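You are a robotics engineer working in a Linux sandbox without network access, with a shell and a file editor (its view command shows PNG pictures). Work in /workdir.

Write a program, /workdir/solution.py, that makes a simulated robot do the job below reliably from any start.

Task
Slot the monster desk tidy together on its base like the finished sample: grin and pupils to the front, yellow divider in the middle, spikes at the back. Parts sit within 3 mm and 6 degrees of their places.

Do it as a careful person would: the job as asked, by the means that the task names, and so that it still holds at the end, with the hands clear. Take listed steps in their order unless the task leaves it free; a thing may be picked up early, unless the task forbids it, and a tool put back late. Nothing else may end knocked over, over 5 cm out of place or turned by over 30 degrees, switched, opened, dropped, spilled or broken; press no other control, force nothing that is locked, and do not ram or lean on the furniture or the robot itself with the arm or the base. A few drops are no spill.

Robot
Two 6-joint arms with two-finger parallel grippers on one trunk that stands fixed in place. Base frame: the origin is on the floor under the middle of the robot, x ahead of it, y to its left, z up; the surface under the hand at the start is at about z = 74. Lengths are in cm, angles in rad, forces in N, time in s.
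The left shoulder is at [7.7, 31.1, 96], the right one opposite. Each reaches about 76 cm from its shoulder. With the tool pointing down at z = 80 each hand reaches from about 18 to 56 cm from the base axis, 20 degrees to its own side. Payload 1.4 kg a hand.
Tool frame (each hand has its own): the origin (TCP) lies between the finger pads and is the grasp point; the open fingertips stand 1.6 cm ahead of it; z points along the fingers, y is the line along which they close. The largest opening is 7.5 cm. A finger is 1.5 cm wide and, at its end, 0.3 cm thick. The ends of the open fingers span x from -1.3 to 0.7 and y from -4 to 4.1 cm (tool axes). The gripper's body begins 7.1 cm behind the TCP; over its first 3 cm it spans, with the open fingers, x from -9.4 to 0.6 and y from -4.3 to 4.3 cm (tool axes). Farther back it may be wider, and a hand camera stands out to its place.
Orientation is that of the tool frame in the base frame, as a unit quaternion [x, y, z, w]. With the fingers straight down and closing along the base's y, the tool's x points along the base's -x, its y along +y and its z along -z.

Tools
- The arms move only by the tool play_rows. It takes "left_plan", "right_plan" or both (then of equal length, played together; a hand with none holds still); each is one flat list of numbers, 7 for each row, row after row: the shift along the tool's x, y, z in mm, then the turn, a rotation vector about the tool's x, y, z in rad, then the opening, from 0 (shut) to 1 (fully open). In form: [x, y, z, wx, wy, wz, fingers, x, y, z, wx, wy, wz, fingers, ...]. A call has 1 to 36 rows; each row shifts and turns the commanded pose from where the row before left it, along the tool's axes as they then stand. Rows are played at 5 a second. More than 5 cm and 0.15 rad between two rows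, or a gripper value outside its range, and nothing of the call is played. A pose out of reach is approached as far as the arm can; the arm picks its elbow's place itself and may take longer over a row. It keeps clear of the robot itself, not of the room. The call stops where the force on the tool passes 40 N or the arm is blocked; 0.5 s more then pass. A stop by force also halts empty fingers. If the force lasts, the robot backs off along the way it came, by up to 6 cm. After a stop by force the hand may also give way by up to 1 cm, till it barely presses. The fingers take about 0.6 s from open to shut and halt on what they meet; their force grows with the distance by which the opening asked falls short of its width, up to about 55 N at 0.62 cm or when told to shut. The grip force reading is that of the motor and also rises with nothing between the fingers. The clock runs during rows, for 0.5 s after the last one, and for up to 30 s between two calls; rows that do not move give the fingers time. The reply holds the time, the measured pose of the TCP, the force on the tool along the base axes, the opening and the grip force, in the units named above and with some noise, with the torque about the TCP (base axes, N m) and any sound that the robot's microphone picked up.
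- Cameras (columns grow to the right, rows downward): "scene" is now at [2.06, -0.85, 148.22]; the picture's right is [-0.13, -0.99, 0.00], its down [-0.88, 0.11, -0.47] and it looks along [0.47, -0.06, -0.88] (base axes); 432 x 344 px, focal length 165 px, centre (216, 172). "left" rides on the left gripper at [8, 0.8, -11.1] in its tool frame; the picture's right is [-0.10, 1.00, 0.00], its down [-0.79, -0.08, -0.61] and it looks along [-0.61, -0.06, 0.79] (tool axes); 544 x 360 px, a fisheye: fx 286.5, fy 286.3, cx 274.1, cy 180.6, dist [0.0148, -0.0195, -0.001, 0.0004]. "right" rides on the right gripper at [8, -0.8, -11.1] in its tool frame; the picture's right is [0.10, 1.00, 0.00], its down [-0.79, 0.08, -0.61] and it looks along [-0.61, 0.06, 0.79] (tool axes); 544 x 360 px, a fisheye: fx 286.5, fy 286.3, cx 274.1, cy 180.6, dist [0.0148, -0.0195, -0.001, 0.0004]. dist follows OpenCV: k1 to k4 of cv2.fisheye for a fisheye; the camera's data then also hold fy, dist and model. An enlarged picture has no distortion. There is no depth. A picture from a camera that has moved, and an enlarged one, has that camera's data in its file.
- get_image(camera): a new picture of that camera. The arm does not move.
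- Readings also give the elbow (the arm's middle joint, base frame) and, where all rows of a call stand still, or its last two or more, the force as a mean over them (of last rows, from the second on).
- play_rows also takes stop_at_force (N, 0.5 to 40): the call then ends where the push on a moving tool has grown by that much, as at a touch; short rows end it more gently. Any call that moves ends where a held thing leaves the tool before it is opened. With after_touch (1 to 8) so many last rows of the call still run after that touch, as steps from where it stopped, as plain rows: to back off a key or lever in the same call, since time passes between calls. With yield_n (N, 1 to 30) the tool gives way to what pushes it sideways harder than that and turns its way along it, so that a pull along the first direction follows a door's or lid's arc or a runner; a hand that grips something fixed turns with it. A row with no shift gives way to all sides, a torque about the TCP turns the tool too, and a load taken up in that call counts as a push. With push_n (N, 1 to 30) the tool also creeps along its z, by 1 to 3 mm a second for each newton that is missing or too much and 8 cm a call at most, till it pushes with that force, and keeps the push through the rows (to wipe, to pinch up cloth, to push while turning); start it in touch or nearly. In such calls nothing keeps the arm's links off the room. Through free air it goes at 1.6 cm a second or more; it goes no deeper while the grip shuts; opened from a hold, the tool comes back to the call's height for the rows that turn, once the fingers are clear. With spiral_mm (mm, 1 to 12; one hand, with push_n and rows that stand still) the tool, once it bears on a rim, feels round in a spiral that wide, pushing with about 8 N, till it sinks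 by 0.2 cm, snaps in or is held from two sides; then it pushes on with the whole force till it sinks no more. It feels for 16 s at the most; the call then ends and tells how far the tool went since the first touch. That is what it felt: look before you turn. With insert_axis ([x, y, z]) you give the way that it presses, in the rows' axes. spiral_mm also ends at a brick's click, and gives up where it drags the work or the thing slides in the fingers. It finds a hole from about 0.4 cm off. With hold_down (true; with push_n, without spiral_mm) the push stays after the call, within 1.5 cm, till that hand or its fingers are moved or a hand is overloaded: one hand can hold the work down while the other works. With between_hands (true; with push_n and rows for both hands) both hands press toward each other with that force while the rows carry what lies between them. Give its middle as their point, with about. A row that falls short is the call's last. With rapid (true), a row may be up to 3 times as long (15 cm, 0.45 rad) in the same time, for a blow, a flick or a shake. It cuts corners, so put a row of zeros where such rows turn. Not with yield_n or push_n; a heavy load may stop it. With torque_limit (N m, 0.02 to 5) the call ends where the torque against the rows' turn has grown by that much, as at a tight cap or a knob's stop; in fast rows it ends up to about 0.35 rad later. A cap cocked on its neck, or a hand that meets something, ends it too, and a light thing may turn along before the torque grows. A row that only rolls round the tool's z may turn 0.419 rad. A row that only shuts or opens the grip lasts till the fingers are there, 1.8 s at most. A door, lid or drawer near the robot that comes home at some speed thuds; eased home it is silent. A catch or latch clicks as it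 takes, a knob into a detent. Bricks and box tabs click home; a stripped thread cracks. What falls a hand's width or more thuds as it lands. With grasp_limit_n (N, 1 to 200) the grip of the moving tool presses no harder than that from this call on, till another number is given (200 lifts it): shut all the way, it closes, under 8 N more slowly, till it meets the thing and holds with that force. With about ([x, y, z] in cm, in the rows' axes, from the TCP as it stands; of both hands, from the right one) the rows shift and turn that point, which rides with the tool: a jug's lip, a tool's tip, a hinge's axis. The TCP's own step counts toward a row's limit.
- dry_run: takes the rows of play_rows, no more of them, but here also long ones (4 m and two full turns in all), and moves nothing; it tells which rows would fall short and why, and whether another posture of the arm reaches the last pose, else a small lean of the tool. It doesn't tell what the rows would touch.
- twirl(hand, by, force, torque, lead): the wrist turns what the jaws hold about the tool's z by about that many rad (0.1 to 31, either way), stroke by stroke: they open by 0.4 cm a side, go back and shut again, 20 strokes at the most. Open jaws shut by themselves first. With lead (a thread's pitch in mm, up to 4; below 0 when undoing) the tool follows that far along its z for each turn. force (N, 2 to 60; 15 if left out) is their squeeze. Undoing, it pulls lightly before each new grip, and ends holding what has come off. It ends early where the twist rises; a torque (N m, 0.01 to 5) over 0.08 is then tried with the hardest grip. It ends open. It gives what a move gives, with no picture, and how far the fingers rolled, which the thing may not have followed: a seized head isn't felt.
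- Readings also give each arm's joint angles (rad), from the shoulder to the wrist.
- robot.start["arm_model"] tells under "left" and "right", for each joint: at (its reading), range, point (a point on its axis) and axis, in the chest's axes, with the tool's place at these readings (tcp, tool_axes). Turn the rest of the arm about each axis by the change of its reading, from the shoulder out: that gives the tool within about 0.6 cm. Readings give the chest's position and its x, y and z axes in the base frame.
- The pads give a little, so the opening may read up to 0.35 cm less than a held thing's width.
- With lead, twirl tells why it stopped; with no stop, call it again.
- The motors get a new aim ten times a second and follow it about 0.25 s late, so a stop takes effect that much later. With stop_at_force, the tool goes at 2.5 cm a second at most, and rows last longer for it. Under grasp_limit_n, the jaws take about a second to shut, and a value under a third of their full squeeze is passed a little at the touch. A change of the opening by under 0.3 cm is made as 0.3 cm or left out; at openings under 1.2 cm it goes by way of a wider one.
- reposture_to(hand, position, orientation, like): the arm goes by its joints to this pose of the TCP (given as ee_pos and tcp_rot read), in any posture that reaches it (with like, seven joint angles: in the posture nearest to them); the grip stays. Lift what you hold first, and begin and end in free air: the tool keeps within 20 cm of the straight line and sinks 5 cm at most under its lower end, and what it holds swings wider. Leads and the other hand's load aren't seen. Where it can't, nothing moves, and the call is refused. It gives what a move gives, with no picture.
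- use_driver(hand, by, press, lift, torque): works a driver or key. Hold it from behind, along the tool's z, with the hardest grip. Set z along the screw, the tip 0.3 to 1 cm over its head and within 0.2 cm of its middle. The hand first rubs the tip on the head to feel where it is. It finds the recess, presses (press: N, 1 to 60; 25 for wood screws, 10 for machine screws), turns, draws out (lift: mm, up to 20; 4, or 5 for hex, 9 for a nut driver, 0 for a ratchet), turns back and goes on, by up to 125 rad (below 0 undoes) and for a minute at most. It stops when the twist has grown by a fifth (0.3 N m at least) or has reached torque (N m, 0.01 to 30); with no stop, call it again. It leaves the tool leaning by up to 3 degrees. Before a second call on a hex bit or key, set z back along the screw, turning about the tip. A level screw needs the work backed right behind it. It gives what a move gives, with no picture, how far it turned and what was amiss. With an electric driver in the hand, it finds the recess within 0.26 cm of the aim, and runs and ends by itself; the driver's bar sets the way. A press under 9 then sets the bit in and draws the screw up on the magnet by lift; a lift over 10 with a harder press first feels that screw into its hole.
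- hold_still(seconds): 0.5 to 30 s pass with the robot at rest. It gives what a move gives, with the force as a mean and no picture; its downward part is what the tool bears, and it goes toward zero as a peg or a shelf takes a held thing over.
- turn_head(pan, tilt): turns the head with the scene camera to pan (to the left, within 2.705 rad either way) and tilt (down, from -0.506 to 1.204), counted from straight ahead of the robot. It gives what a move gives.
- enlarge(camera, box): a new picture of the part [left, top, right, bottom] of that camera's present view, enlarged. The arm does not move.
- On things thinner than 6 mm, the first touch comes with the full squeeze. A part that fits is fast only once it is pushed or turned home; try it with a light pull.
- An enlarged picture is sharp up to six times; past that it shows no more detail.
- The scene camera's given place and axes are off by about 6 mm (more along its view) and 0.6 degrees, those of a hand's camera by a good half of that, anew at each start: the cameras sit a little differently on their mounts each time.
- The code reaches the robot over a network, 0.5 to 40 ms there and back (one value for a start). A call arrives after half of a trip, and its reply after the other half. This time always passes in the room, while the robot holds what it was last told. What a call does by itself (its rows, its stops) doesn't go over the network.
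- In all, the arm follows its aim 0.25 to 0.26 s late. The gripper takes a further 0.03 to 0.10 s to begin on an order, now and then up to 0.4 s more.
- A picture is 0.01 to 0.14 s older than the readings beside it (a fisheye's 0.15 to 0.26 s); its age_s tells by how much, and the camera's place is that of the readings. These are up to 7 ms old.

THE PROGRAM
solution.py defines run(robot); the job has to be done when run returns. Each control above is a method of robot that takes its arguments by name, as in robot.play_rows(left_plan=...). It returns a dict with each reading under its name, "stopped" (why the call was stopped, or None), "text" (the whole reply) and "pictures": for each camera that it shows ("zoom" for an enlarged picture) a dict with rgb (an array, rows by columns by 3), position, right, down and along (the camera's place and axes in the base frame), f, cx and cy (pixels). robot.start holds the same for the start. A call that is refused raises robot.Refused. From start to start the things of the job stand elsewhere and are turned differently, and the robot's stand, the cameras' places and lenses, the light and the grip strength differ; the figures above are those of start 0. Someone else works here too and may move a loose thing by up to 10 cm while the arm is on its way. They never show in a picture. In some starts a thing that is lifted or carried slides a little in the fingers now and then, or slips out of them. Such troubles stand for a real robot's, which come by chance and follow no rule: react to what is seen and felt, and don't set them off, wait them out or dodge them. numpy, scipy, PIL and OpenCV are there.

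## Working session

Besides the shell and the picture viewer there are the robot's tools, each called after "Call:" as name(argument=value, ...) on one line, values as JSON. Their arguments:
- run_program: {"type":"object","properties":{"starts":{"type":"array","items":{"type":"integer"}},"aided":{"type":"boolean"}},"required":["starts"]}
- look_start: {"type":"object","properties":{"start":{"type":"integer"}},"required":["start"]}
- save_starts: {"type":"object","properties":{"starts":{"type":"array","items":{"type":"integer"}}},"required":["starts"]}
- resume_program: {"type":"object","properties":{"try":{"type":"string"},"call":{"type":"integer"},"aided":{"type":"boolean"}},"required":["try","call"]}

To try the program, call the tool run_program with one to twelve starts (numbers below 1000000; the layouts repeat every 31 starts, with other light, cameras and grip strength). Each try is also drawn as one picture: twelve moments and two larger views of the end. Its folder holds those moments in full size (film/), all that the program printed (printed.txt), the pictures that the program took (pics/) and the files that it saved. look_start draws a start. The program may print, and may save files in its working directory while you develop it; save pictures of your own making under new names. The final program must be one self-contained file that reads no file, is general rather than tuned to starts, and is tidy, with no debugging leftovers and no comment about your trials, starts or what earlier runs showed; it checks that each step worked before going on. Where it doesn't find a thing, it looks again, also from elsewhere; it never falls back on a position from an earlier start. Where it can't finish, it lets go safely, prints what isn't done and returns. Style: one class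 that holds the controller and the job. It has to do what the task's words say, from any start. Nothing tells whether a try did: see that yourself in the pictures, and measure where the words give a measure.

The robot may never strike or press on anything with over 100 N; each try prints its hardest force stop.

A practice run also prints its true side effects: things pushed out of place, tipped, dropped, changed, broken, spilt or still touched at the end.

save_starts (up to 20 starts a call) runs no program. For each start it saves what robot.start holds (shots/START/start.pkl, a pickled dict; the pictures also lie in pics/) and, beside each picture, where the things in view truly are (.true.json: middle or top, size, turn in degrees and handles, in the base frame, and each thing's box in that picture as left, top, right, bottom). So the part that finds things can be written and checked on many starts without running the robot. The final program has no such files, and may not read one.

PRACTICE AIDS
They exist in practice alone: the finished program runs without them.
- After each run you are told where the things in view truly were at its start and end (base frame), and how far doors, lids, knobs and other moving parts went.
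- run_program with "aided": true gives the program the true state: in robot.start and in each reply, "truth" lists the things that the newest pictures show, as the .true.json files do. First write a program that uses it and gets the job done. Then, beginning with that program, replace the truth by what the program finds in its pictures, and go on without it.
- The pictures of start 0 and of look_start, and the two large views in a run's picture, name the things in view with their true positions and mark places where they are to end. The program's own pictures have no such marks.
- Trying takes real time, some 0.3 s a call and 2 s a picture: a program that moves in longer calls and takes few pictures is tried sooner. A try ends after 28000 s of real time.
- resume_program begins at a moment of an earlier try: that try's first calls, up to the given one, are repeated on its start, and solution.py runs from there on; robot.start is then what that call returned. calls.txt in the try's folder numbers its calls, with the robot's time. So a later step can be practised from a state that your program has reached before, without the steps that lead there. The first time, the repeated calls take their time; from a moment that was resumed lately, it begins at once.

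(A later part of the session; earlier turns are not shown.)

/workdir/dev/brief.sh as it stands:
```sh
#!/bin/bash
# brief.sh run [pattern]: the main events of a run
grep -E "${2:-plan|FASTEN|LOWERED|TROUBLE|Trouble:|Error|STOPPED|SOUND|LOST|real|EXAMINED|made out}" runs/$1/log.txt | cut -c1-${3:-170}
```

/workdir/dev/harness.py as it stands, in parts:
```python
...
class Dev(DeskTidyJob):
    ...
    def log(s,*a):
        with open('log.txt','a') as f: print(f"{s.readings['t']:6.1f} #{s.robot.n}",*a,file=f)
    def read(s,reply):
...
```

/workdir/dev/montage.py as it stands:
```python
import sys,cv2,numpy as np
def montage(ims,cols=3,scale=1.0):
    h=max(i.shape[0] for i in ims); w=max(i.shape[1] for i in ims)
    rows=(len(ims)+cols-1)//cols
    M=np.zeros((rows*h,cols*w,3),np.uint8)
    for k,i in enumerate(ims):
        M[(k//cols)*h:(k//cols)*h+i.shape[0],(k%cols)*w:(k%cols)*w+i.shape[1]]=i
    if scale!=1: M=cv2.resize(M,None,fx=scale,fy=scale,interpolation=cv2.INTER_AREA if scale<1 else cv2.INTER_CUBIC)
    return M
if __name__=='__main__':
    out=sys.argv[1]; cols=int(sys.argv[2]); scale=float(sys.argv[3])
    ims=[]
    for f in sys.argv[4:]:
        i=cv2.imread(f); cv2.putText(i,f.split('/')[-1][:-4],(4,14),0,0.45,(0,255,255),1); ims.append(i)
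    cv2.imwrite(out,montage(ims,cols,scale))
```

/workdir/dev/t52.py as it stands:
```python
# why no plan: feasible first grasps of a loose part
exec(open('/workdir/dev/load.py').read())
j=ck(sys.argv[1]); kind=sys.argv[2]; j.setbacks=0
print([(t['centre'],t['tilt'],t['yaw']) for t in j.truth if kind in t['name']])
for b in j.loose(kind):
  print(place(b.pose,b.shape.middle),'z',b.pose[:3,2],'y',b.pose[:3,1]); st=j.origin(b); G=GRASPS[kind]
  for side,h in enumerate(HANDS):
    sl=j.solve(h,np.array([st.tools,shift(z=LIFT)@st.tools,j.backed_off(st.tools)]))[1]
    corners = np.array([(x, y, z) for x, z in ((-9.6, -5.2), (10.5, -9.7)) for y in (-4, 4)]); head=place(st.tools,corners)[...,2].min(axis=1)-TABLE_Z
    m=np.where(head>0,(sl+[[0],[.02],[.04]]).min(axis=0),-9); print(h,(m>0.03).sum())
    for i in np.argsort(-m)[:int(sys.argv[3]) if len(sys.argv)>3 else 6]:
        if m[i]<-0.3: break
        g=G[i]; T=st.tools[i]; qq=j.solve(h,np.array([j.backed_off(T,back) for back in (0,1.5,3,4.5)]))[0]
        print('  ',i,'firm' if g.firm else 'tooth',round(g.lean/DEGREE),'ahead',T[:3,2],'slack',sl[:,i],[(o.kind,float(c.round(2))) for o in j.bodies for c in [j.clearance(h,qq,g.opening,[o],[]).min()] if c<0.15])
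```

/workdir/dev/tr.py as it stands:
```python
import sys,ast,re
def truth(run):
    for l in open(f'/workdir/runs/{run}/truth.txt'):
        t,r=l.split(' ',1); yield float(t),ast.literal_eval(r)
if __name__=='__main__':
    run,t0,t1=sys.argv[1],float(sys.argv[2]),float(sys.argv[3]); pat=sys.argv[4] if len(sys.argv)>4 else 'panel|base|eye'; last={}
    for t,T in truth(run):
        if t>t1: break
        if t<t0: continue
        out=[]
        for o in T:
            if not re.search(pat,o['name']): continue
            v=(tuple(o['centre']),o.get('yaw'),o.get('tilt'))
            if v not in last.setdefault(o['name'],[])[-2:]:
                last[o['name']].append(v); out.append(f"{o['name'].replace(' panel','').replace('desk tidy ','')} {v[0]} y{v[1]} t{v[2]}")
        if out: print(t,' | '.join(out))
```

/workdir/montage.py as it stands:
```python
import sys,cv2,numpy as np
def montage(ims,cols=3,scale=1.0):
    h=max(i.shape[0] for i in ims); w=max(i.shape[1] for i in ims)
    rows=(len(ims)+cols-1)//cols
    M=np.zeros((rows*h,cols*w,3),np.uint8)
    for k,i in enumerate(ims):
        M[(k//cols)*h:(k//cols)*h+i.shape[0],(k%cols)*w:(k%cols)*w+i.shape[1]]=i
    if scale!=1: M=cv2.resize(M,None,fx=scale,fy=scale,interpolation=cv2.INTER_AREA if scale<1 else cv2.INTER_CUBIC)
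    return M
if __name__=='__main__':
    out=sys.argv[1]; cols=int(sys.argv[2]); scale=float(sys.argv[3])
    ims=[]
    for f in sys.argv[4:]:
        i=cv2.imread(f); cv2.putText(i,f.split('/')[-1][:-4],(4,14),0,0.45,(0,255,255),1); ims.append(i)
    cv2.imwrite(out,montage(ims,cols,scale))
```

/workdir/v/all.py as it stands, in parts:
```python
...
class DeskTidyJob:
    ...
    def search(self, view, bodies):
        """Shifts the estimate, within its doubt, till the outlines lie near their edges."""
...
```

```bash
cd /workdir && python3 dev/t52.py 046_start110/ck665 eye 5 | cut -c1-220; python3 dev/t52.py 046_start2001/ck693 eye 5 | cut -c1-220; python3 dev/tr.py 046_start110 0 2000 eye | cut -c1-140 | head -20; python3 dev/tr.py 046_start2001 0 2000 eye | cut -c1-140| head -30
```

```text
[([59.3, -0.9, 76.4], 148, 73.0), ([46.7, 9.7, 85.8], 0, -90.0)]
[59.73 -0.9  76.56] z [-0.17 -0.49 -0.85] y [ 0.94 -0.33  0.  ]
left 7
   166 firm 0 ahead [ 0.55 -0.58 -0.6 ] slack [0.97 0.96 1.18] [('spiked', -0.97), ('face', -1.8), ('board', -0.02), ('eye', -1.48), ('side', -0.23), ('divider', -0.85)]
   168 firm 0 ahead [ 0.55 -0.58 -0.6 ] slack [0.93 0.92 1.18] [('spiked', -1.27), ('face', -2.1), ('base', -0.03), ('board', -0.35), ('eye', -1.65), ('side', -0.28), ('divider', -1.15)]
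   172 firm 0 ahead [ 0.44 -0.59 -0.67] slack [0.69 0.67 0.89] [('side', 0.04), ('spiked', -0.67), ('face', -2.63), ('board', 0.02), ('eye', -2.08), ('side', -0.29), ('divider', -1.0)]
   174 firm 0 ahead [ 0.44 -0.59 -0.67] slack [0.66 0.64 0.86] [('spiked', -1.02), ('face', -2.88), ('board', -0.35), ('eye', -2.04), ('side', -0.24), ('divider', -1.37)]
   178 firm 0 ahead [ 0.32 -0.59 -0.74] slack [0.39 0.36 0.52] [('side', -0.59), ('spiked', -0.42), ('face', -2.8), ('board', 0.06), ('eye', -3.25), ('side', -0.29), ('divider', -1.04)]
right 3
   135 firm 0 ahead [ 0.26  0.73 -0.63] slack [0.48 0.46 0.61] [('sample', -1.15)]
   141 firm 0 ahead [ 0.23  0.65 -0.72] slack [0.27 0.24 0.38] [('sample', -0.57)]
   147 firm 0 ahead [ 0.2   0.56 -0.81] slack [0.05 0.01 0.13] [('spiked', 0.14), ('side', -0.21)]
   153 firm 0 ahead [ 0.16  0.45 -0.88] slack [-0.18 -0.22 -0.13] [('spiked', -0.27), ('base', 0.01), ('side', -0.2), ('eye', -0.14)]
   158 firm 0 ahead [ 0.12  0.34 -0.93] slack [-0.27 -0.27 -0.25] []
[([59.4, -1.4, 75.7], 90, 126.0), ([46.7, 9.9, 85.8], 0, -90.0)]
[60.05 -2.26 75.74] z [ 0.82  0.57 -0.05] y [0.05 0.02 1.  ]
left 0
   239 firm 0 ahead [ 0.55  0.39 -0.74] slack [-0.23 -0.23 -0.23] [('stand', -0.03), ('base', -0.67), ('board', -0.37), ('side', 0.06), ('divider', -0.08), ('spiked', -0.25), ('eye', -0.76)]
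   234 firm 0 ahead [ 0.62  0.44 -0.65] slack [-0.23 -0.26 -0.25] [('stand', -2.44), ('base', -0.64), ('board', -0.44), ('side', -0.29), ('divider', -0.16), ('spiked', -0.29), ('eye', -0.68)]
   232 firm 0 ahead [ 0.62  0.44 -0.65] slack [-0.23 -0.26 -0.25] [('stand', -2.1), ('base', -0.65), ('board', -0.1), ('side', -0.28), ('divider', -0.15), ('spiked', -0.3), ('eye', -0.64)]
   245 firm 0 ahead [ 0.46  0.33 -0.82] slack [-0.26 -0.27 -0.27] [('base', -0.68), ('side', -0.3), ('divider', -0.15), ('spiked', -0.25), ('eye', -0.72)]
   247 firm 0 ahead [ 0.46  0.33 -0.82] slack [-0.27 -0.27 -0.27] [('base', -0.67), ('board', -0.09), ('side', -0.27), ('divider', -0.26), ('spiked', -0.3), ('eye', -0.76)]
right 6
   232 firm 0 ahead [ 0.62  0.44 -0.65] slack [0.9  0.89 1.14] [('stand', -2.02), ('base', -0.05), ('board', -0.02), ('side', 0.04), ('spiked', -0.25)]
   234 firm 0 ahead [ 0.62  0.44 -0.65] slack [0.86 0.85 1.1 ] [('stand', -2.38), ('base', -0.32), ('board', -0.38), ('side', -0.2), ('spiked', -0.29)]
   238 firm 0 ahead [ 0.55  0.39 -0.74] slack [0.63 0.6  0.82] [('stand', -0.02), ('base', -0.07), ('side', -0.18), ('spiked', -0.25)]
   240 firm 0 ahead [ 0.55  0.39 -0.74] slack [0.59 0.57 0.79] [('stand', -0.43), ('base', -0.28), ('board', -0.18), ('side', -0.2), ('spiked', -0.24)]
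   244 firm 0 ahead [ 0.46  0.33 -0.82] slack [0.33 0.29 0.47] [('base', -0.11), ('side', -0.27), ('spiked', -0.29)]
0.0 wooden eye (57.7, -6.8, 76.4) y-107.0 t0 | wooden eye (45.4, -36.4, 74.8) y39.0 t90
744.9 wooden eye (57.8, -6.7, 76.4) y-107.0 t0
746.9 wooden eye (57.4, -6.5, 78.5) y-107.0 t2 | wooden eye (45.4, -36.4, 74.8) y39.0 t90
748.0 wooden eye (57.7, -6.7, 79.9) y-107.0 t2
749.5 wooden eye (57.7, -6.7, 82.0) y-107.0 t2 | wooden eye (45.4, -36.4, 74.8) y39.0 t90
750.6 wooden eye (59.8, 0.7, 76.6) y73.0 t92
753.1 wooden eye (59.2, -1.3, 76.4) y73.0 t166 | wooden eye (45.4, -36.4, 74.8) y39.0 t90
754.4 wooden eye (59.3, -0.9, 76.4) y73.0 t148
829.1 wooden eye (45.5, -36.4, 74.8) y39.0 t90
831.0 wooden eye (45.2, -36.3, 77.7) y39.0 t90
832.1 wooden eye (59.3, -0.9, 76.4) y73.0 t148 | wooden eye (45.5, -36.4, 78.4) y39.0 t90
835.0 wooden eye (40.2, -27.3, 79.5) y30.0 t89
836.3 wooden eye (59.3, -0.9, 76.4) y73.0 t148 | wooden eye (40.5, -27.3, 78.4) y30.0 t89
837.4 wooden eye (40.3, -27.2, 77.3) y30.0 t89
838.4 wooden eye (59.3, -0.9, 76.4) y73.0 t148 | wooden eye (40.0, -27.2, 76.6) y30.0 t89
839.3 wooden eye (40.3, -27.1, 76.3) y30.0 t89
840.2 wooden eye (59.3, -0.9, 76.4) y73.0 t148 | wooden eye (40.3, -27.2, 75.9) y30.0 t89
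841.1 wooden eye (40.2, -27.2, 75.7) y30.0 t89
842.0 wooden eye (59.3, -0.9, 76.4) y73.0 t148 | wooden eye (40.2, -27.2, 75.7) y30.0 t90
843.0 wooden eye (40.2, -27.1, 75.7) y31.0 t90
0.0 wooden eye (57.7, -6.8, 76.4) y-107.0 t0 | wooden eye (45.4, -36.4, 74.8) y39.0 t90
57.0 wooden eye (36.7, -37.9, 74.8) y27.0 t90
57.0 wooden eye (57.7, -6.8, 76.4) y-107.0 t0 | wooden eye (36.4, -38.0, 74.8) y27.0 t90
65.9 wooden eye (36.2, -38.0, 74.8) y26.0 t90
67.2 wooden eye (57.7, -6.8, 76.4) y-107.0 t0
246.3 wooden eye (57.8, -7.0, 76.6) y-106.0 t24 | wooden eye (36.2, -38.0, 74.8) y26.0 t90
248.3 wooden eye (57.7, -7.1, 79.7) y-106.0 t23
249.8 wooden eye (57.7, -7.1, 79.9) y-106.0 t24 | wooden eye (36.2, -38.0, 74.8) y26.0 t90
253.6 wooden eye (57.4, -6.9, 89.3) y-107.0 t25
254.9 wooden eye (59.3, -1.4, 75.7) y126.0 t90 | wooden eye (36.2, -38.0, 74.8) y26.0 t90
366.0 wooden eye (59.4, -1.4, 75.7) y126.0 t90
928.9 wooden eye (36.1, -38.0, 74.8) y26.0 t90
930.4 wooden eye (35.9, -37.7, 74.8) y28.0 t90
931.7 wooden eye (59.4, -1.4, 75.7) y126.0 t90
973.7 wooden eye (36.0, -37.7, 74.8) y28.0 t90
975.6 wooden eye (35.7, -37.8, 78.2) y28.0 t90
975.6 wooden eye (59.4, -1.4, 75.7) y126.0 t90
983.5 wooden eye (39.7, -24.7, 79.8) y-177.0 t88
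984.8 wooden eye (39.4, -24.5, 78.3) y-176.0 t88
985.9 wooden eye (59.4, -1.4, 75.7) y126.0 t90 | wooden eye (39.3, -24.5, 77.2) y-176.0 t88
986.8 wooden eye (39.4, -24.5, 76.6) y-176.0 t88
987.7 wooden eye (59.4, -1.4, 75.7) y126.0 t90 | wooden eye (39.6, -24.4, 76.4) y-176.0 t88
988.6 wooden eye (39.3, -24.5, 76.0) y-176.0 t88
989.5 wooden eye (59.4, -1.4, 75.7) y126.0 t90 | wooden eye (39.3, -24.5, 75.7) y-176.0 t88
990.5 wooden eye (39.4, -24.5, 75.7) y-176.0 t90
991.4 wooden eye (59.4, -1.4, 75.7) y126.0 t90
1020.4 wooden eye (39.3, -24.5, 75.8) y-175.0 t90
1022.3 wooden eye (39.3, -24.5, 79.1) y-176.0 t90
1022.3 wooden eye (59.4, -1.4, 75.7) y126.0 t90
1029.1 wooden eye (39.5, -25.8, 80.4) y149.0 t7
```

```bash
cd /workdir && dev/brief.sh 046_start2001 "EXAMINED eye|MADE|TROUBLE|PUT|DROP" 150 | awk '$1>250 && $1<1000' | cut -c1-150 | head -40; ls runs/046_start2001 | grep -E "^(mo|ff)" | tr '\n' ' '; cat dev/t49.py
```

```text
 254.9 #148 DROPPED eye 12
 258.1 #150 TROUBLE the eye slipped out of the left hand
 277.6 #171 EXAMINED eye [ 36.2 -38.7  75. ] z [ 0.43 -0.9   0.05] y [-0.05  0.03  1.  ] 
 376.8 #234 DROPPED divider 10
 379.6 #236 TROUBLE the divider slipped out of the left hand
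 607.3 #374 DROPPED spiked 4.5
 610.1 #376 TROUBLE the spiked slipped out of the left hand
 623.5 #387 EXAMINED eye [62.5 45.9 76. ] z [-0.08 -0.98  0.2 ] y [-1.    0.07 -0.03] FORGOTTEN
 673.2 #415 EXAMINED eye [60.  -2.3 75.8] z [ 0.81  0.58 -0.05] y [ 0.06 -0.    1.  ] 
 673.2 #415 PUT AWAY eye
 789.0 #483 PUT AWAY eye
 931.7 #569 TROUBLE the eye slipped out of the right hand
 947.8 #590 EXAMINED eye [ 36.  -38.4  75. ] z [ 0.46 -0.89  0.05] y [-0.02  0.04  1.  ] 
ff171.pkl ff27.pkl ff33.pkl ff415.pkl ff590.pkl ff617.pkl ff643.pkl ff693.pkl ff705.pkl ff727.pkl ff730.pkl ff741.pkl ff753.pkl ff765.pkl ff787.pkl ff790.pkl mo169.pkl mo20.pkl mo25.pkl mo255.pkl mo263.pkl mo31.pkl mo398.pkl mo413.pkl mo588.pkl mo725.pkl mo74.pkl mo785.pkl # make_out on dumped views of panels whose middle is in view; prints failures
exec(open('/workdir/dev/load.py').read())
n=ok=0
for f in sorted(sum((glob.glob(f'/workdir/runs/{p}/mo*.pkl') for p in sys.argv[2:]),[]))[int(sys.argv[1])::2]:
    d,view,kind,*spot=pickle.load(open(f,'rb'))
    if kind=='eye': continue
    j=DeskTidyJob.__new__(DeskTidyJob); j.__dict__=d; relabel(view); legacy(j)
    tr=[t for t in d.get('truth') or [] if kind in t['name'] and all(length(place(b.pose,b.shape.middle)-t['centre'])>3 for b in j.named(kind))]
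    if not tr or not spot: continue
    c=np.array(tr[0]['centre'],float)
    if length((c-spot[0])[:2])>9 or (('152' in f or '110' in f or '154' in f) and int(f.split('mo')[-1][:-4])>300): continue
    H=j.hints(view,kind); t=time.process_time(); b=j.make_out(view,kind,spot[0]); n+=1
    good=b and length(place(b.pose,b.shape.middle)-c)<2.2 and abs(abs(b.pose[2,2])-abs(np.cos(tr[0]['tilt']*DEGREE)))<0.15; ok+=bool(good)
    if not good: print(f[14:],kind,'OK' if good else 'BAD','hints',[round(length((h-c)[:2]),1) for h in H[:4]],b and f"{b.support:.2f}/{len(b.spots)} at {place(b.pose,b.shape.middle).round(1)} tilt {np.degrees(np.arccos(b.pose[2,2])):.0f}",c,tr[0]['tilt'],f"cpu {time.process_time()-t:.0f}",flush=True)
print(ok,n)
```

```bash
cd /workdir && dev/brief.sh 046_start2001 "." 190 | awk '$1>257 && $1<300' | cut -c1-190 | head -30; grep -n -B1 -A10 "def make_out" dev/harness.py; grep -n -A12 "def examine" dev/harness.py
```

```text
 258.1 #150 TROUBLE the eye slipped out of the left hand
 265.5 #159     look 50 None cam 0.0mm 0.00d sam:1066/0.89 sid:168/0.95 spi:218/0.99 div:259/0.93 fac:330/0.96 bas:482/0.92 sid:197/0.84  
 267.4 #167     look 51 None cam 0.0mm 0.00d sam:1064/0.89 sid:168/0.96 spi:218/0.99 div:259/0.92 fac:330/0.95 bas:482/0.91 sid:197/0.85  
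 271.7 #169     look 52 right cam 0.5mm 0.17d sam:92/0.99  
 271.7 #169 made out eye 53 (array([ 35.8, -37.3,  74.8]), np.float64(0.91)) cpu 2.7
 277.6 #171     look 54 right cam 1.9mm 0.14d eye*:59/1.00 d[-2.1  0.7 -0.1 -2.2  0.8  1.5] 
 277.6 #171 FLAT 55 1.00->1.00 turned 1 tilt 87 yaw 26 [ 36.2 -38.7  75. ] true [([36.2, -38.0, 74.8], 90, 26.0)]
 277.6 #171 EXAMINED eye [ 36.2 -38.7  75. ] z [ 0.43 -0.9   0.05] y [-0.05  0.03  1.  ] 
 277.6 #171 plan eye None [62.6 47.3 75.7] 5.84 left [-0.61  0.   -0.79  0.55  0.    2.01] w 1.6 lean 0 set_down cpu 5.1
 277.6 #171 ADVANCE left side
 277.6 #171 plan side None [45.6 38.5 74.9] 0.57 left [ 0.   0.  -1.  -2.   0.   7.6] w 0.6 lean 0 insert cpu 0.0
 295.8 #175     steer left 0.11/0.20
 295.8 #176     look 56 left cam 1.9mm 0.69d sid*:192/0.95 spi:29/0.97 d[-0.  0.  0.  0.  0. -0.] 
 298.1 #178     steer left 0.17/0.20
 298.1 #179     look 57 left cam 0.5mm 0.14d sid*:209/0.89 spi:28/1.00 d[-0. -0.  0. -0. -0. -0.] 
 298.1 #179     steer left 0.24/0.24
53-        super().examine(body); s.log('EXAMINED',body.kind,place(body.pose,body.shape.middle).round(1),'z',body.pose[:3,2],'y',body.pose[:3,1],'' if any(b is body for b in s.bodies) else 'FORGOTTEN')
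54:    def make_out(s,view,kind,spot):
55-        t=time.process_time(); pickle.dump(({k:v for k,v in s.__dict__.items() if k not in('robot','low')},view,kind,spot),open(f'mo{s.robot.n}.pkl','wb'))
56-        b=super().make_out(view,kind,spot); s.save(view); s.log('made out',kind,s.n,b and (b.pose[:3,3].round(1),round(b.support,2)),f"cpu {time.process_time()-t:.1f}"); return b
57-    def put_away(s,body):
58-        s.log('PUT AWAY',body.kind); super().put_away(body); s.log('put at',body.pose[:3,3],body.pose[:3,2])
59-    def steer(s,hand,goal,tolerance=0.1,tries=3):
60-        r=super().steer(hand,goal,tolerance,tries); s.log('    steer',hand,f"{r:.2f}/{tolerance:.2f}"); return r
61-    def take(s,hand,body,grasp):
62-        super().take(hand,body,grasp); s.log('TAKEN',hand,s.arms[hand].width,s.readings[hand+'_gripper_force'],f'rise {s.arms[hand].reading[2,3]-s.lv:.2f}')
63-    def approach(s,hand,body,grasp):
64-        super().approach(hand,body,grasp); s.lv=s.arms[hand].reading[2,3]
52:    def examine(s,body):
53-        super().examine(body); s.log('EXAMINED',body.kind,place(body.pose,body.shape.middle).round(1),'z',body.pose[:3,2],'y',body.pose[:3,1],'' if any(b is body for b in s.bodies) else 'FORGOTTEN')
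54-    def make_out(s,view,kind,spot):
55-        t=time.process_time(); pickle.dump(({k:v for k,v in s.__dict__.items() if k not in('robot','low')},view,kind,spot),open(f'mo{s.robot.n}.pkl','wb'))
56-        b=super().make_out(view,kind,spot); s.save(view); s.log('made out',kind,s.n,b and (b.pose[:3,3].round(1),round(b.support,2)),f"cpu {time.process_time()-t:.1f}"); return b
57-    def put_away(s,body):
58-        s.log('PUT AWAY',body.kind); super().put_away(body); s.log('put at',body.pose[:3,3],body.pose[:3,2])
59-    def steer(s,hand,goal,tolerance=0.1,tries=3):
60-        r=super().steer(hand,goal,tolerance,tries); s.log('    steer',hand,f"{r:.2f}/{tolerance:.2f}"); return r
61-    def take(s,hand,body,grasp):
62-        super().take(hand,body,grasp); s.log('TAKEN',hand,s.arms[hand].width,s.readings[hand+'_gripper_force'],f'rise {s.arms[hand].reading[2,3]-s.lv:.2f}')
63-    def approach(s,hand,body,grasp):
64-        super().approach(hand,body,grasp); s.lv=s.arms[hand].reading[2,3]
```

```bash
cd /workdir && dev/brief.sh 046_start2001 "." 190 | awk '$1<70' | cut -c1-190 | head -30; ls runs/046_start2001/o00*.jpg runs/046_start2001/o01*.jpg | xargs -n1 basename | tr '\n' ' '
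```

```text
   6.6 #10 parts ['sample', 'side', 'stand', 'side', 'stand', 'spiked', 'stand', 'divider', 'stand', 'face', 'stand', 'base', 'board', 'room']
  18.1 #12     look 2 left cam 22.7mm 7.20d sam:148/0.56 div:107/0.99 fac:121/0.83 bas:532/0.97  
  32.7 #16     look 3 right cam 19.8mm 3.33d sid:15/0.93 div:70/0.93 fac:116/0.94 bas:498/0.98  
  47.0 #20     look 4 right cam 7.0mm 1.29d sam:331/0.88  
  47.0 #20 made out eye 5 (array([ 44.6, -36. ,  74.8]), np.float64(0.96)) cpu 1.3
  57.0 #22     look 6 right cam 0.0mm 0.00d eye*:47/0.03 d[ 0.  0.  0.  0. -0.  0.] LOST
  57.0 #22 EXAMINED eye [ 45.4 -37.2  74.8] z [ 0.59 -0.81  0.01] y [ 0.   -0.01 -1.  ] FORGOTTEN
  67.2 #25     look 7 right cam 1.6mm 0.46d sam:181/0.85 fac:10/1.00 bas:113/0.98  
  67.2 #25 made out eye 8 (array([58.3, -7.7, 74.9]), np.float64(1.0)) cpu 1.2
o001.jpg o002.jpg o003.jpg o004.jpg o005.jpg o006.jpg o007.jpg o008.jpg o009.jpg o010.jpg o011.jpg o012.jpg o013.jpg o014.jpg o015.jpg o016.jpg o017.jpg o018.jpg o019.jpg 
```

```bash
cd /workdir && dev/brief.sh 046_start2001 "." 190 | awk '$1>70 && $1<130' | cut -c1-190 | head -12; python3 montage.py v/m.png 3 0.5 runs/046_start2001/o01{1,2,3}.jpg
```

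```text
  71.2 #27     look 9 right cam 1.4mm 0.21d bas:32/1.00 eye*:75/1.00 d[-0.2 -0.2  1.1 -0.9  0.3 -0.3] 
  71.2 #27 FLAT 10 1.00->1.00 turned 1 tilt 2 yaw 72 [58.2 -7.6 76.6] true [([57.7, -6.8, 76.4], 0, -107.0)]
  71.2 #27 EXAMINED eye [58.2 -7.6 76.6] z [-0.03  0.02  1.  ] y [ 0.95 -0.31  0.03] 
  86.1 #31     look 11 left cam 6.0mm 1.05d sid:14/1.00 spi:96/0.93  
  86.1 #31 made out eye 12 (array([62.6, 47.5, 75.3]), np.float64(0.8)) cpu 2.7
  91.6 #33     look 13 left cam 2.3mm 0.15d spi:145/1.00 eye*:32/0.56 d[ 0.8 -1.   2.3 -3.6  2.3  0. ] 
  91.6 #33 FLAT 14 0.56->0.67 turned 5 tilt 78 yaw -85 [62.5 45.9 76. ] true []
  91.6 #33 EXAMINED eye [62.5 45.9 76. ] z [-0.08 -0.98  0.2 ] y [-1.    0.07 -0.03] 
  98.5 #42     look 15 None cam 0.7mm 0.02d sam:1077/0.89 sid:205/0.93 sid:157/0.97 spi:218/0.99 div:259/0.93 fac:331/0.95 bas:540/0.87 eye:75/0.97  
  98.5 #42 plan eye None [58.2 -7.7 75. ] 1.48 left [-0.    0.61 -0.79  0.   -0.49  1.93] w 3.4 lean 0 insert cpu 0.2
  98.5 #42 plan eye None [62.6 47.3 75.7] 4.47 left [-0.5   0.   -0.87  0.45  0.    2.08] w 1.6 lean 0 set_down cpu 5.1
  98.5 #42 ADVANCE right side
```

View /workdir/v/m.png

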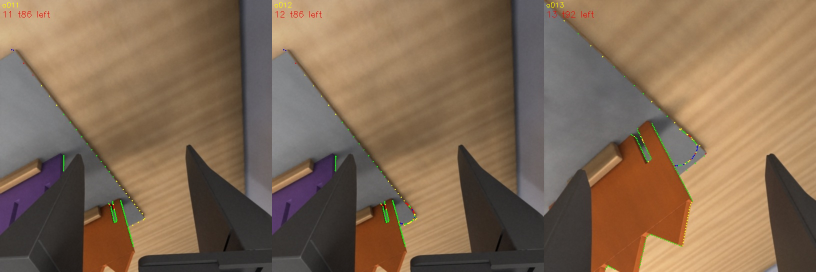

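```bash
cd /workdir && cat > v/st.py <<'E'
import glob,re,collections
T=[];F=[]
for f in sorted(glob.glob('runs/04[0-6]_*/log.txt')+glob.glob('runs/03[5-9]_*/log.txt')):
    L=open(f).read().split('\n')
    for i,l in enumerate(L):
        m=re.search(r'FLAT \d+ ([\d.]+)->([\d.]+).*true (.*)',l)
        if not m: continue
        sp=re.search(r'eye\*:(\d+)',L[i-1]); kept='FORGOTTEN' not in L[i+1]
        (F if m[3].strip()=='[]' else T).append((float(m[2]),int(sp[1]) if sp else -1,kept,f.split('/')[1],l.split()[1]))
print(len(T),len(F))
print('true, low',[t for t in sorted(T) if t[0]<0.85 or t[1]<40 or not t[2]])
print('false, kept',[t for t in sorted(F) if t[2]]); print('false best',sorted(F)[-12:])
E
python3 v/st.py; grep -n -A8 "def find_flat" dev/harness.py
```

```text
172 18
true, low [(0.74, 75, True, '046_start110', '#561'), (0.79, 75, True, '042_start169', '#24'), (0.8, 75, True, '046_start146', '#24'), (0.81, 75, True, '042_start169', '#20'), (0.81, 93, True, '046_start2001', '#693'), (0.83, 75, True, '045_start1076', '#21'), (0.83, 93, True, '046_start2001', '#727'), (0.83, 93, True, '046_start2001', '#787'), (0.84, 60, True, '041_start152', '#777'), (0.84, 75, True, '041_start97', '#47'), (0.84, 75, True, '046_start2003', '#26'), (0.84, 93, False, '046_start2001', '#765'), (0.87, 82, False, '046_start2001', '#705'), (1.0, 75, False, '046_start97', '#548')]
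false, kept [(0.62, 81, True, '046_start146', '#625'), (0.67, 32, True, '046_start2001', '#33')]
false best [(0.49, 68, False, '046_start146', '#584'), (0.5, 56, False, '046_start146', '#788'), (0.51, 75, False, '039_start97', '#30'), (0.52, 21, False, '046_start146', '#826'), (0.52, 41, False, '046_start146', '#1041'), (0.53, 31, False, '046_start146', '#1256'), (0.54, 75, False, '046_start146', '#673'), (0.58, 54, False, '046_start146', '#736'), (0.62, 81, True, '046_start146', '#625'), (0.67, 32, False, '046_start146', '#916'), (0.67, 32, True, '046_start2001', '#33'), (0.75, 73, False, '039_start97', '#24')]
84:def find_flat(s,view,eye):
85-    pickle.dump(({k:v for k,v in s.__dict__.items() if k not in('robot','low')},view,eye),open(f'ff{s.robot.n}.pkl','wb'))
86-    p,s0=eye.pose.copy(),eye.support; _ff(s,view,eye); s.save(view)
87-    s.log('FLAT',s.n,f"{s0:.2f}->{eye.support:.2f} turned {length(gap(p,eye.pose)[3:])/DEGREE:.0f} tilt {np.degrees(np.arccos(eye.pose[2,2])):.0f} yaw {np.degrees(np.arctan2(eye.pose[1,0],eye.pose[0,0])):.0f}",place(eye.pose,eye.shape.middle).round(1),'true',[(t['centre'],t['tilt'],t['yaw']) for t in s.truth or [] if 'eye' in t['name'] and length(np.array(t['centre'])-eye.pose[:3,3])<4])
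88-Dev.find_flat=find_flat
```

```bash
cd /workdir && dev/brief.sh 046_start97 "FLAT|EXAMINED eye" 170 | cut -c1-170 | head -30
```

```text
  50.5 #20 FLAT 7 0.77->0.98 turned 81 tilt 149 yaw -97 [ 38.6 -35.4  75.6] true [([38.5, -35.7, 75.5], 148, 82.0)]
  50.5 #20 EXAMINED eye [ 38.6 -35.4  75.6] z [ 0.1   0.5  -0.86] y [ 0.99 -0.14  0.03] 
  88.7 #47 FLAT 19 0.99->0.99 turned 1 tilt 1 yaw 49 [51.  -4.8 76.5] true [([50.9, -5.1, 76.4], 0, -131.0)]
  88.7 #47 EXAMINED eye [51.  -4.8 76.5] z [-0.   -0.01  1.  ] y [ 0.76 -0.66 -0.01] 
 581.8 #404 EXAMINED eye [51.  -4.7 76.5] z [-0.01 -0.01  1.  ] y [ 0.76 -0.65  0.  ] FORGOTTEN
 666.4 #439 FLAT 163 0.95->0.96 turned 0 tilt 0 yaw -132 [51.  -4.7 76.4] true [([50.9, -5.1, 76.4], 0, -131.0)]
 666.4 #439 EXAMINED eye [51.  -4.7 76.4] z [-0. -0.  1.] y [ 0.74 -0.67  0.  ] 
 813.6 #548 FLAT 204 0.93->1.00 turned 64 tilt 1 yaw 49 [50.9 -4.7 76.5] true [([50.7, -5.0, 76.4], 0, -131.0)]
 813.6 #548 EXAMINED eye [50.9 -4.7 76.5] z [0.02 0.01 1.  ] y [-0.76  0.65  0.01] FORGOTTEN
 827.4 #552 EXAMINED eye [ 34.2 -27.   75.7] z [-0.03  0.94  0.34] y [-0.99  0.   -0.1 ] FORGOTTEN
 842.1 #558 EXAMINED eye [ 38.6 -35.6  75.6] z [-0.7   0.48 -0.53] y [-0.46 -0.87 -0.17] FORGOTTEN
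 868.9 #565 EXAMINED eye [28.1  9.5 75.7] z [-0.02  0.94  0.34] y [-1.   -0.01 -0.05] FORGOTTEN
 895.8 #571 FLAT 221 0.77->1.00 turned 67 tilt 1 yaw 49 [50.8 -4.6 76.5] true [([50.7, -5.0, 76.4], 0, -131.0)]
 895.8 #571 EXAMINED eye [50.8 -4.6 76.5] z [-0.02  0.01  1.  ] y [ 0.75 -0.66  0.02] 
1288.9 #864 FLAT 354 0.92->0.94 turned 3 tilt 3 yaw -120 [37.9 43.5 76.3] true [([38.1, 43.5, 76.4], 0, -117.0)]
1288.9 #864 EXAMINED eye [37.9 43.5 76.3] z [-0.03 -0.05  1.  ] y [ 0.86 -0.5  -0.  ] 
```

```bash
cd /workdir && dev/brief.sh 046_start97 "." 200 | grep -E "#(40[0-4]|54[4-8]|55[4-8]) " | cut -c1-200
```

```text
 573.6 #402     look 146 None cam 0.1mm 0.01d sam:1093/0.92 sid:88/0.65 sid:85/1.00 div:230/0.93 bas:270/0.87 eye:93/0.84 eye:75/0.44 spi:194/0.92  
 581.8 #404     look 147 right cam 1.6mm 0.32d sam:353/0.78 sid:90/0.64 div:67/0.99 bas:127/0.66 eye*:64/0.13 d[-0.  0. -0.  0. -0.  0.] LOST
 581.8 #404 EXAMINED eye [51.  -4.7 76.5] z [-0.01 -0.01  1.  ] y [ 0.76 -0.65  0.  ] FORGOTTEN
 799.2 #544     look 200 None cam 0.1mm 0.00d sam:1093/0.93 sid:98/0.79 sid:76/0.95 div:149/0.91 bas:210/0.93 eye:93/0.85 spi:194/0.96 fac:318/0.94  
 807.6 #546     look 201 right cam 1.3mm 0.50d sam:107/0.78 sid:23/0.83 div:43/0.98 bas:99/0.92 spi:32/0.72 fac:21/1.00  
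 807.6 #546 made out eye 202 (array([49.9, -5.7, 76.4]), np.float64(0.84)) cpu 1.4
 813.6 #548     look 203 right cam 1.2mm 0.22d sam:12/1.00 bas:41/0.78 eye*:75/0.93 d[ 0.8 -2.9  0.7  1.7 -3.2  6.2] 
 813.6 #548 FLAT 204 0.93->1.00 turned 64 tilt 1 yaw 49 [50.9 -4.7 76.5] true [([50.7, -5.0, 76.4], 0, -131.0)]
 813.6 #548 EXAMINED eye [50.9 -4.7 76.5] z [0.02 0.01 1.  ] y [-0.76  0.65  0.01] FORGOTTEN
 832.0 #554     look 208 right cam 0.3mm 0.15d sam:115/0.93 eye:45/0.76  
 832.0 #554 made out eye 209 None cpu 1.7
 836.6 #556     look 210 right cam 0.6mm 0.19d sam:71/0.90 eye:93/0.87  
 836.6 #556 made out eye 211 (array([ 39.6, -36.3,  76.4]), np.float64(0.68)) cpu 1.4
 842.1 #558     look 212 right cam 0.6mm 0.21d sam:148/0.99 eye:60/0.62 eye*:68/0.16 d[ 0.  -0.1 -0.   0.   0.  -0. ] LOST
 842.1 #558 EXAMINED eye [ 38.6 -35.6  75.6] z [-0.7   0.48 -0.53] y [-0.46 -0.87 -0.17] FORGOTTEN
```

```bash
cd /workdir && python3 montage.py v/m.png 3 0.7 runs/046_start97/o{147,203,204}.jpg; python3 dev/tr.py 046_start97 0 830 eye | cut -c1-120 | head
```

```text
0.0 wooden eye (38.5, -35.7, 75.5) y82.0 t148 | wooden eye (50.9, -5.1, 76.4) y-131.0 t0
782.5 wooden eye (50.9, -5.2, 76.4) y-131.0 t0
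784.0 wooden eye (38.5, -35.7, 75.5) y82.0 t148 | wooden eye (50.6, -5.0, 78.5) y-131.0 t1
785.1 wooden eye (50.7, -5.0, 76.4) y-131.0 t0
787.5 wooden eye (38.5, -35.7, 75.5) y82.0 t148
```

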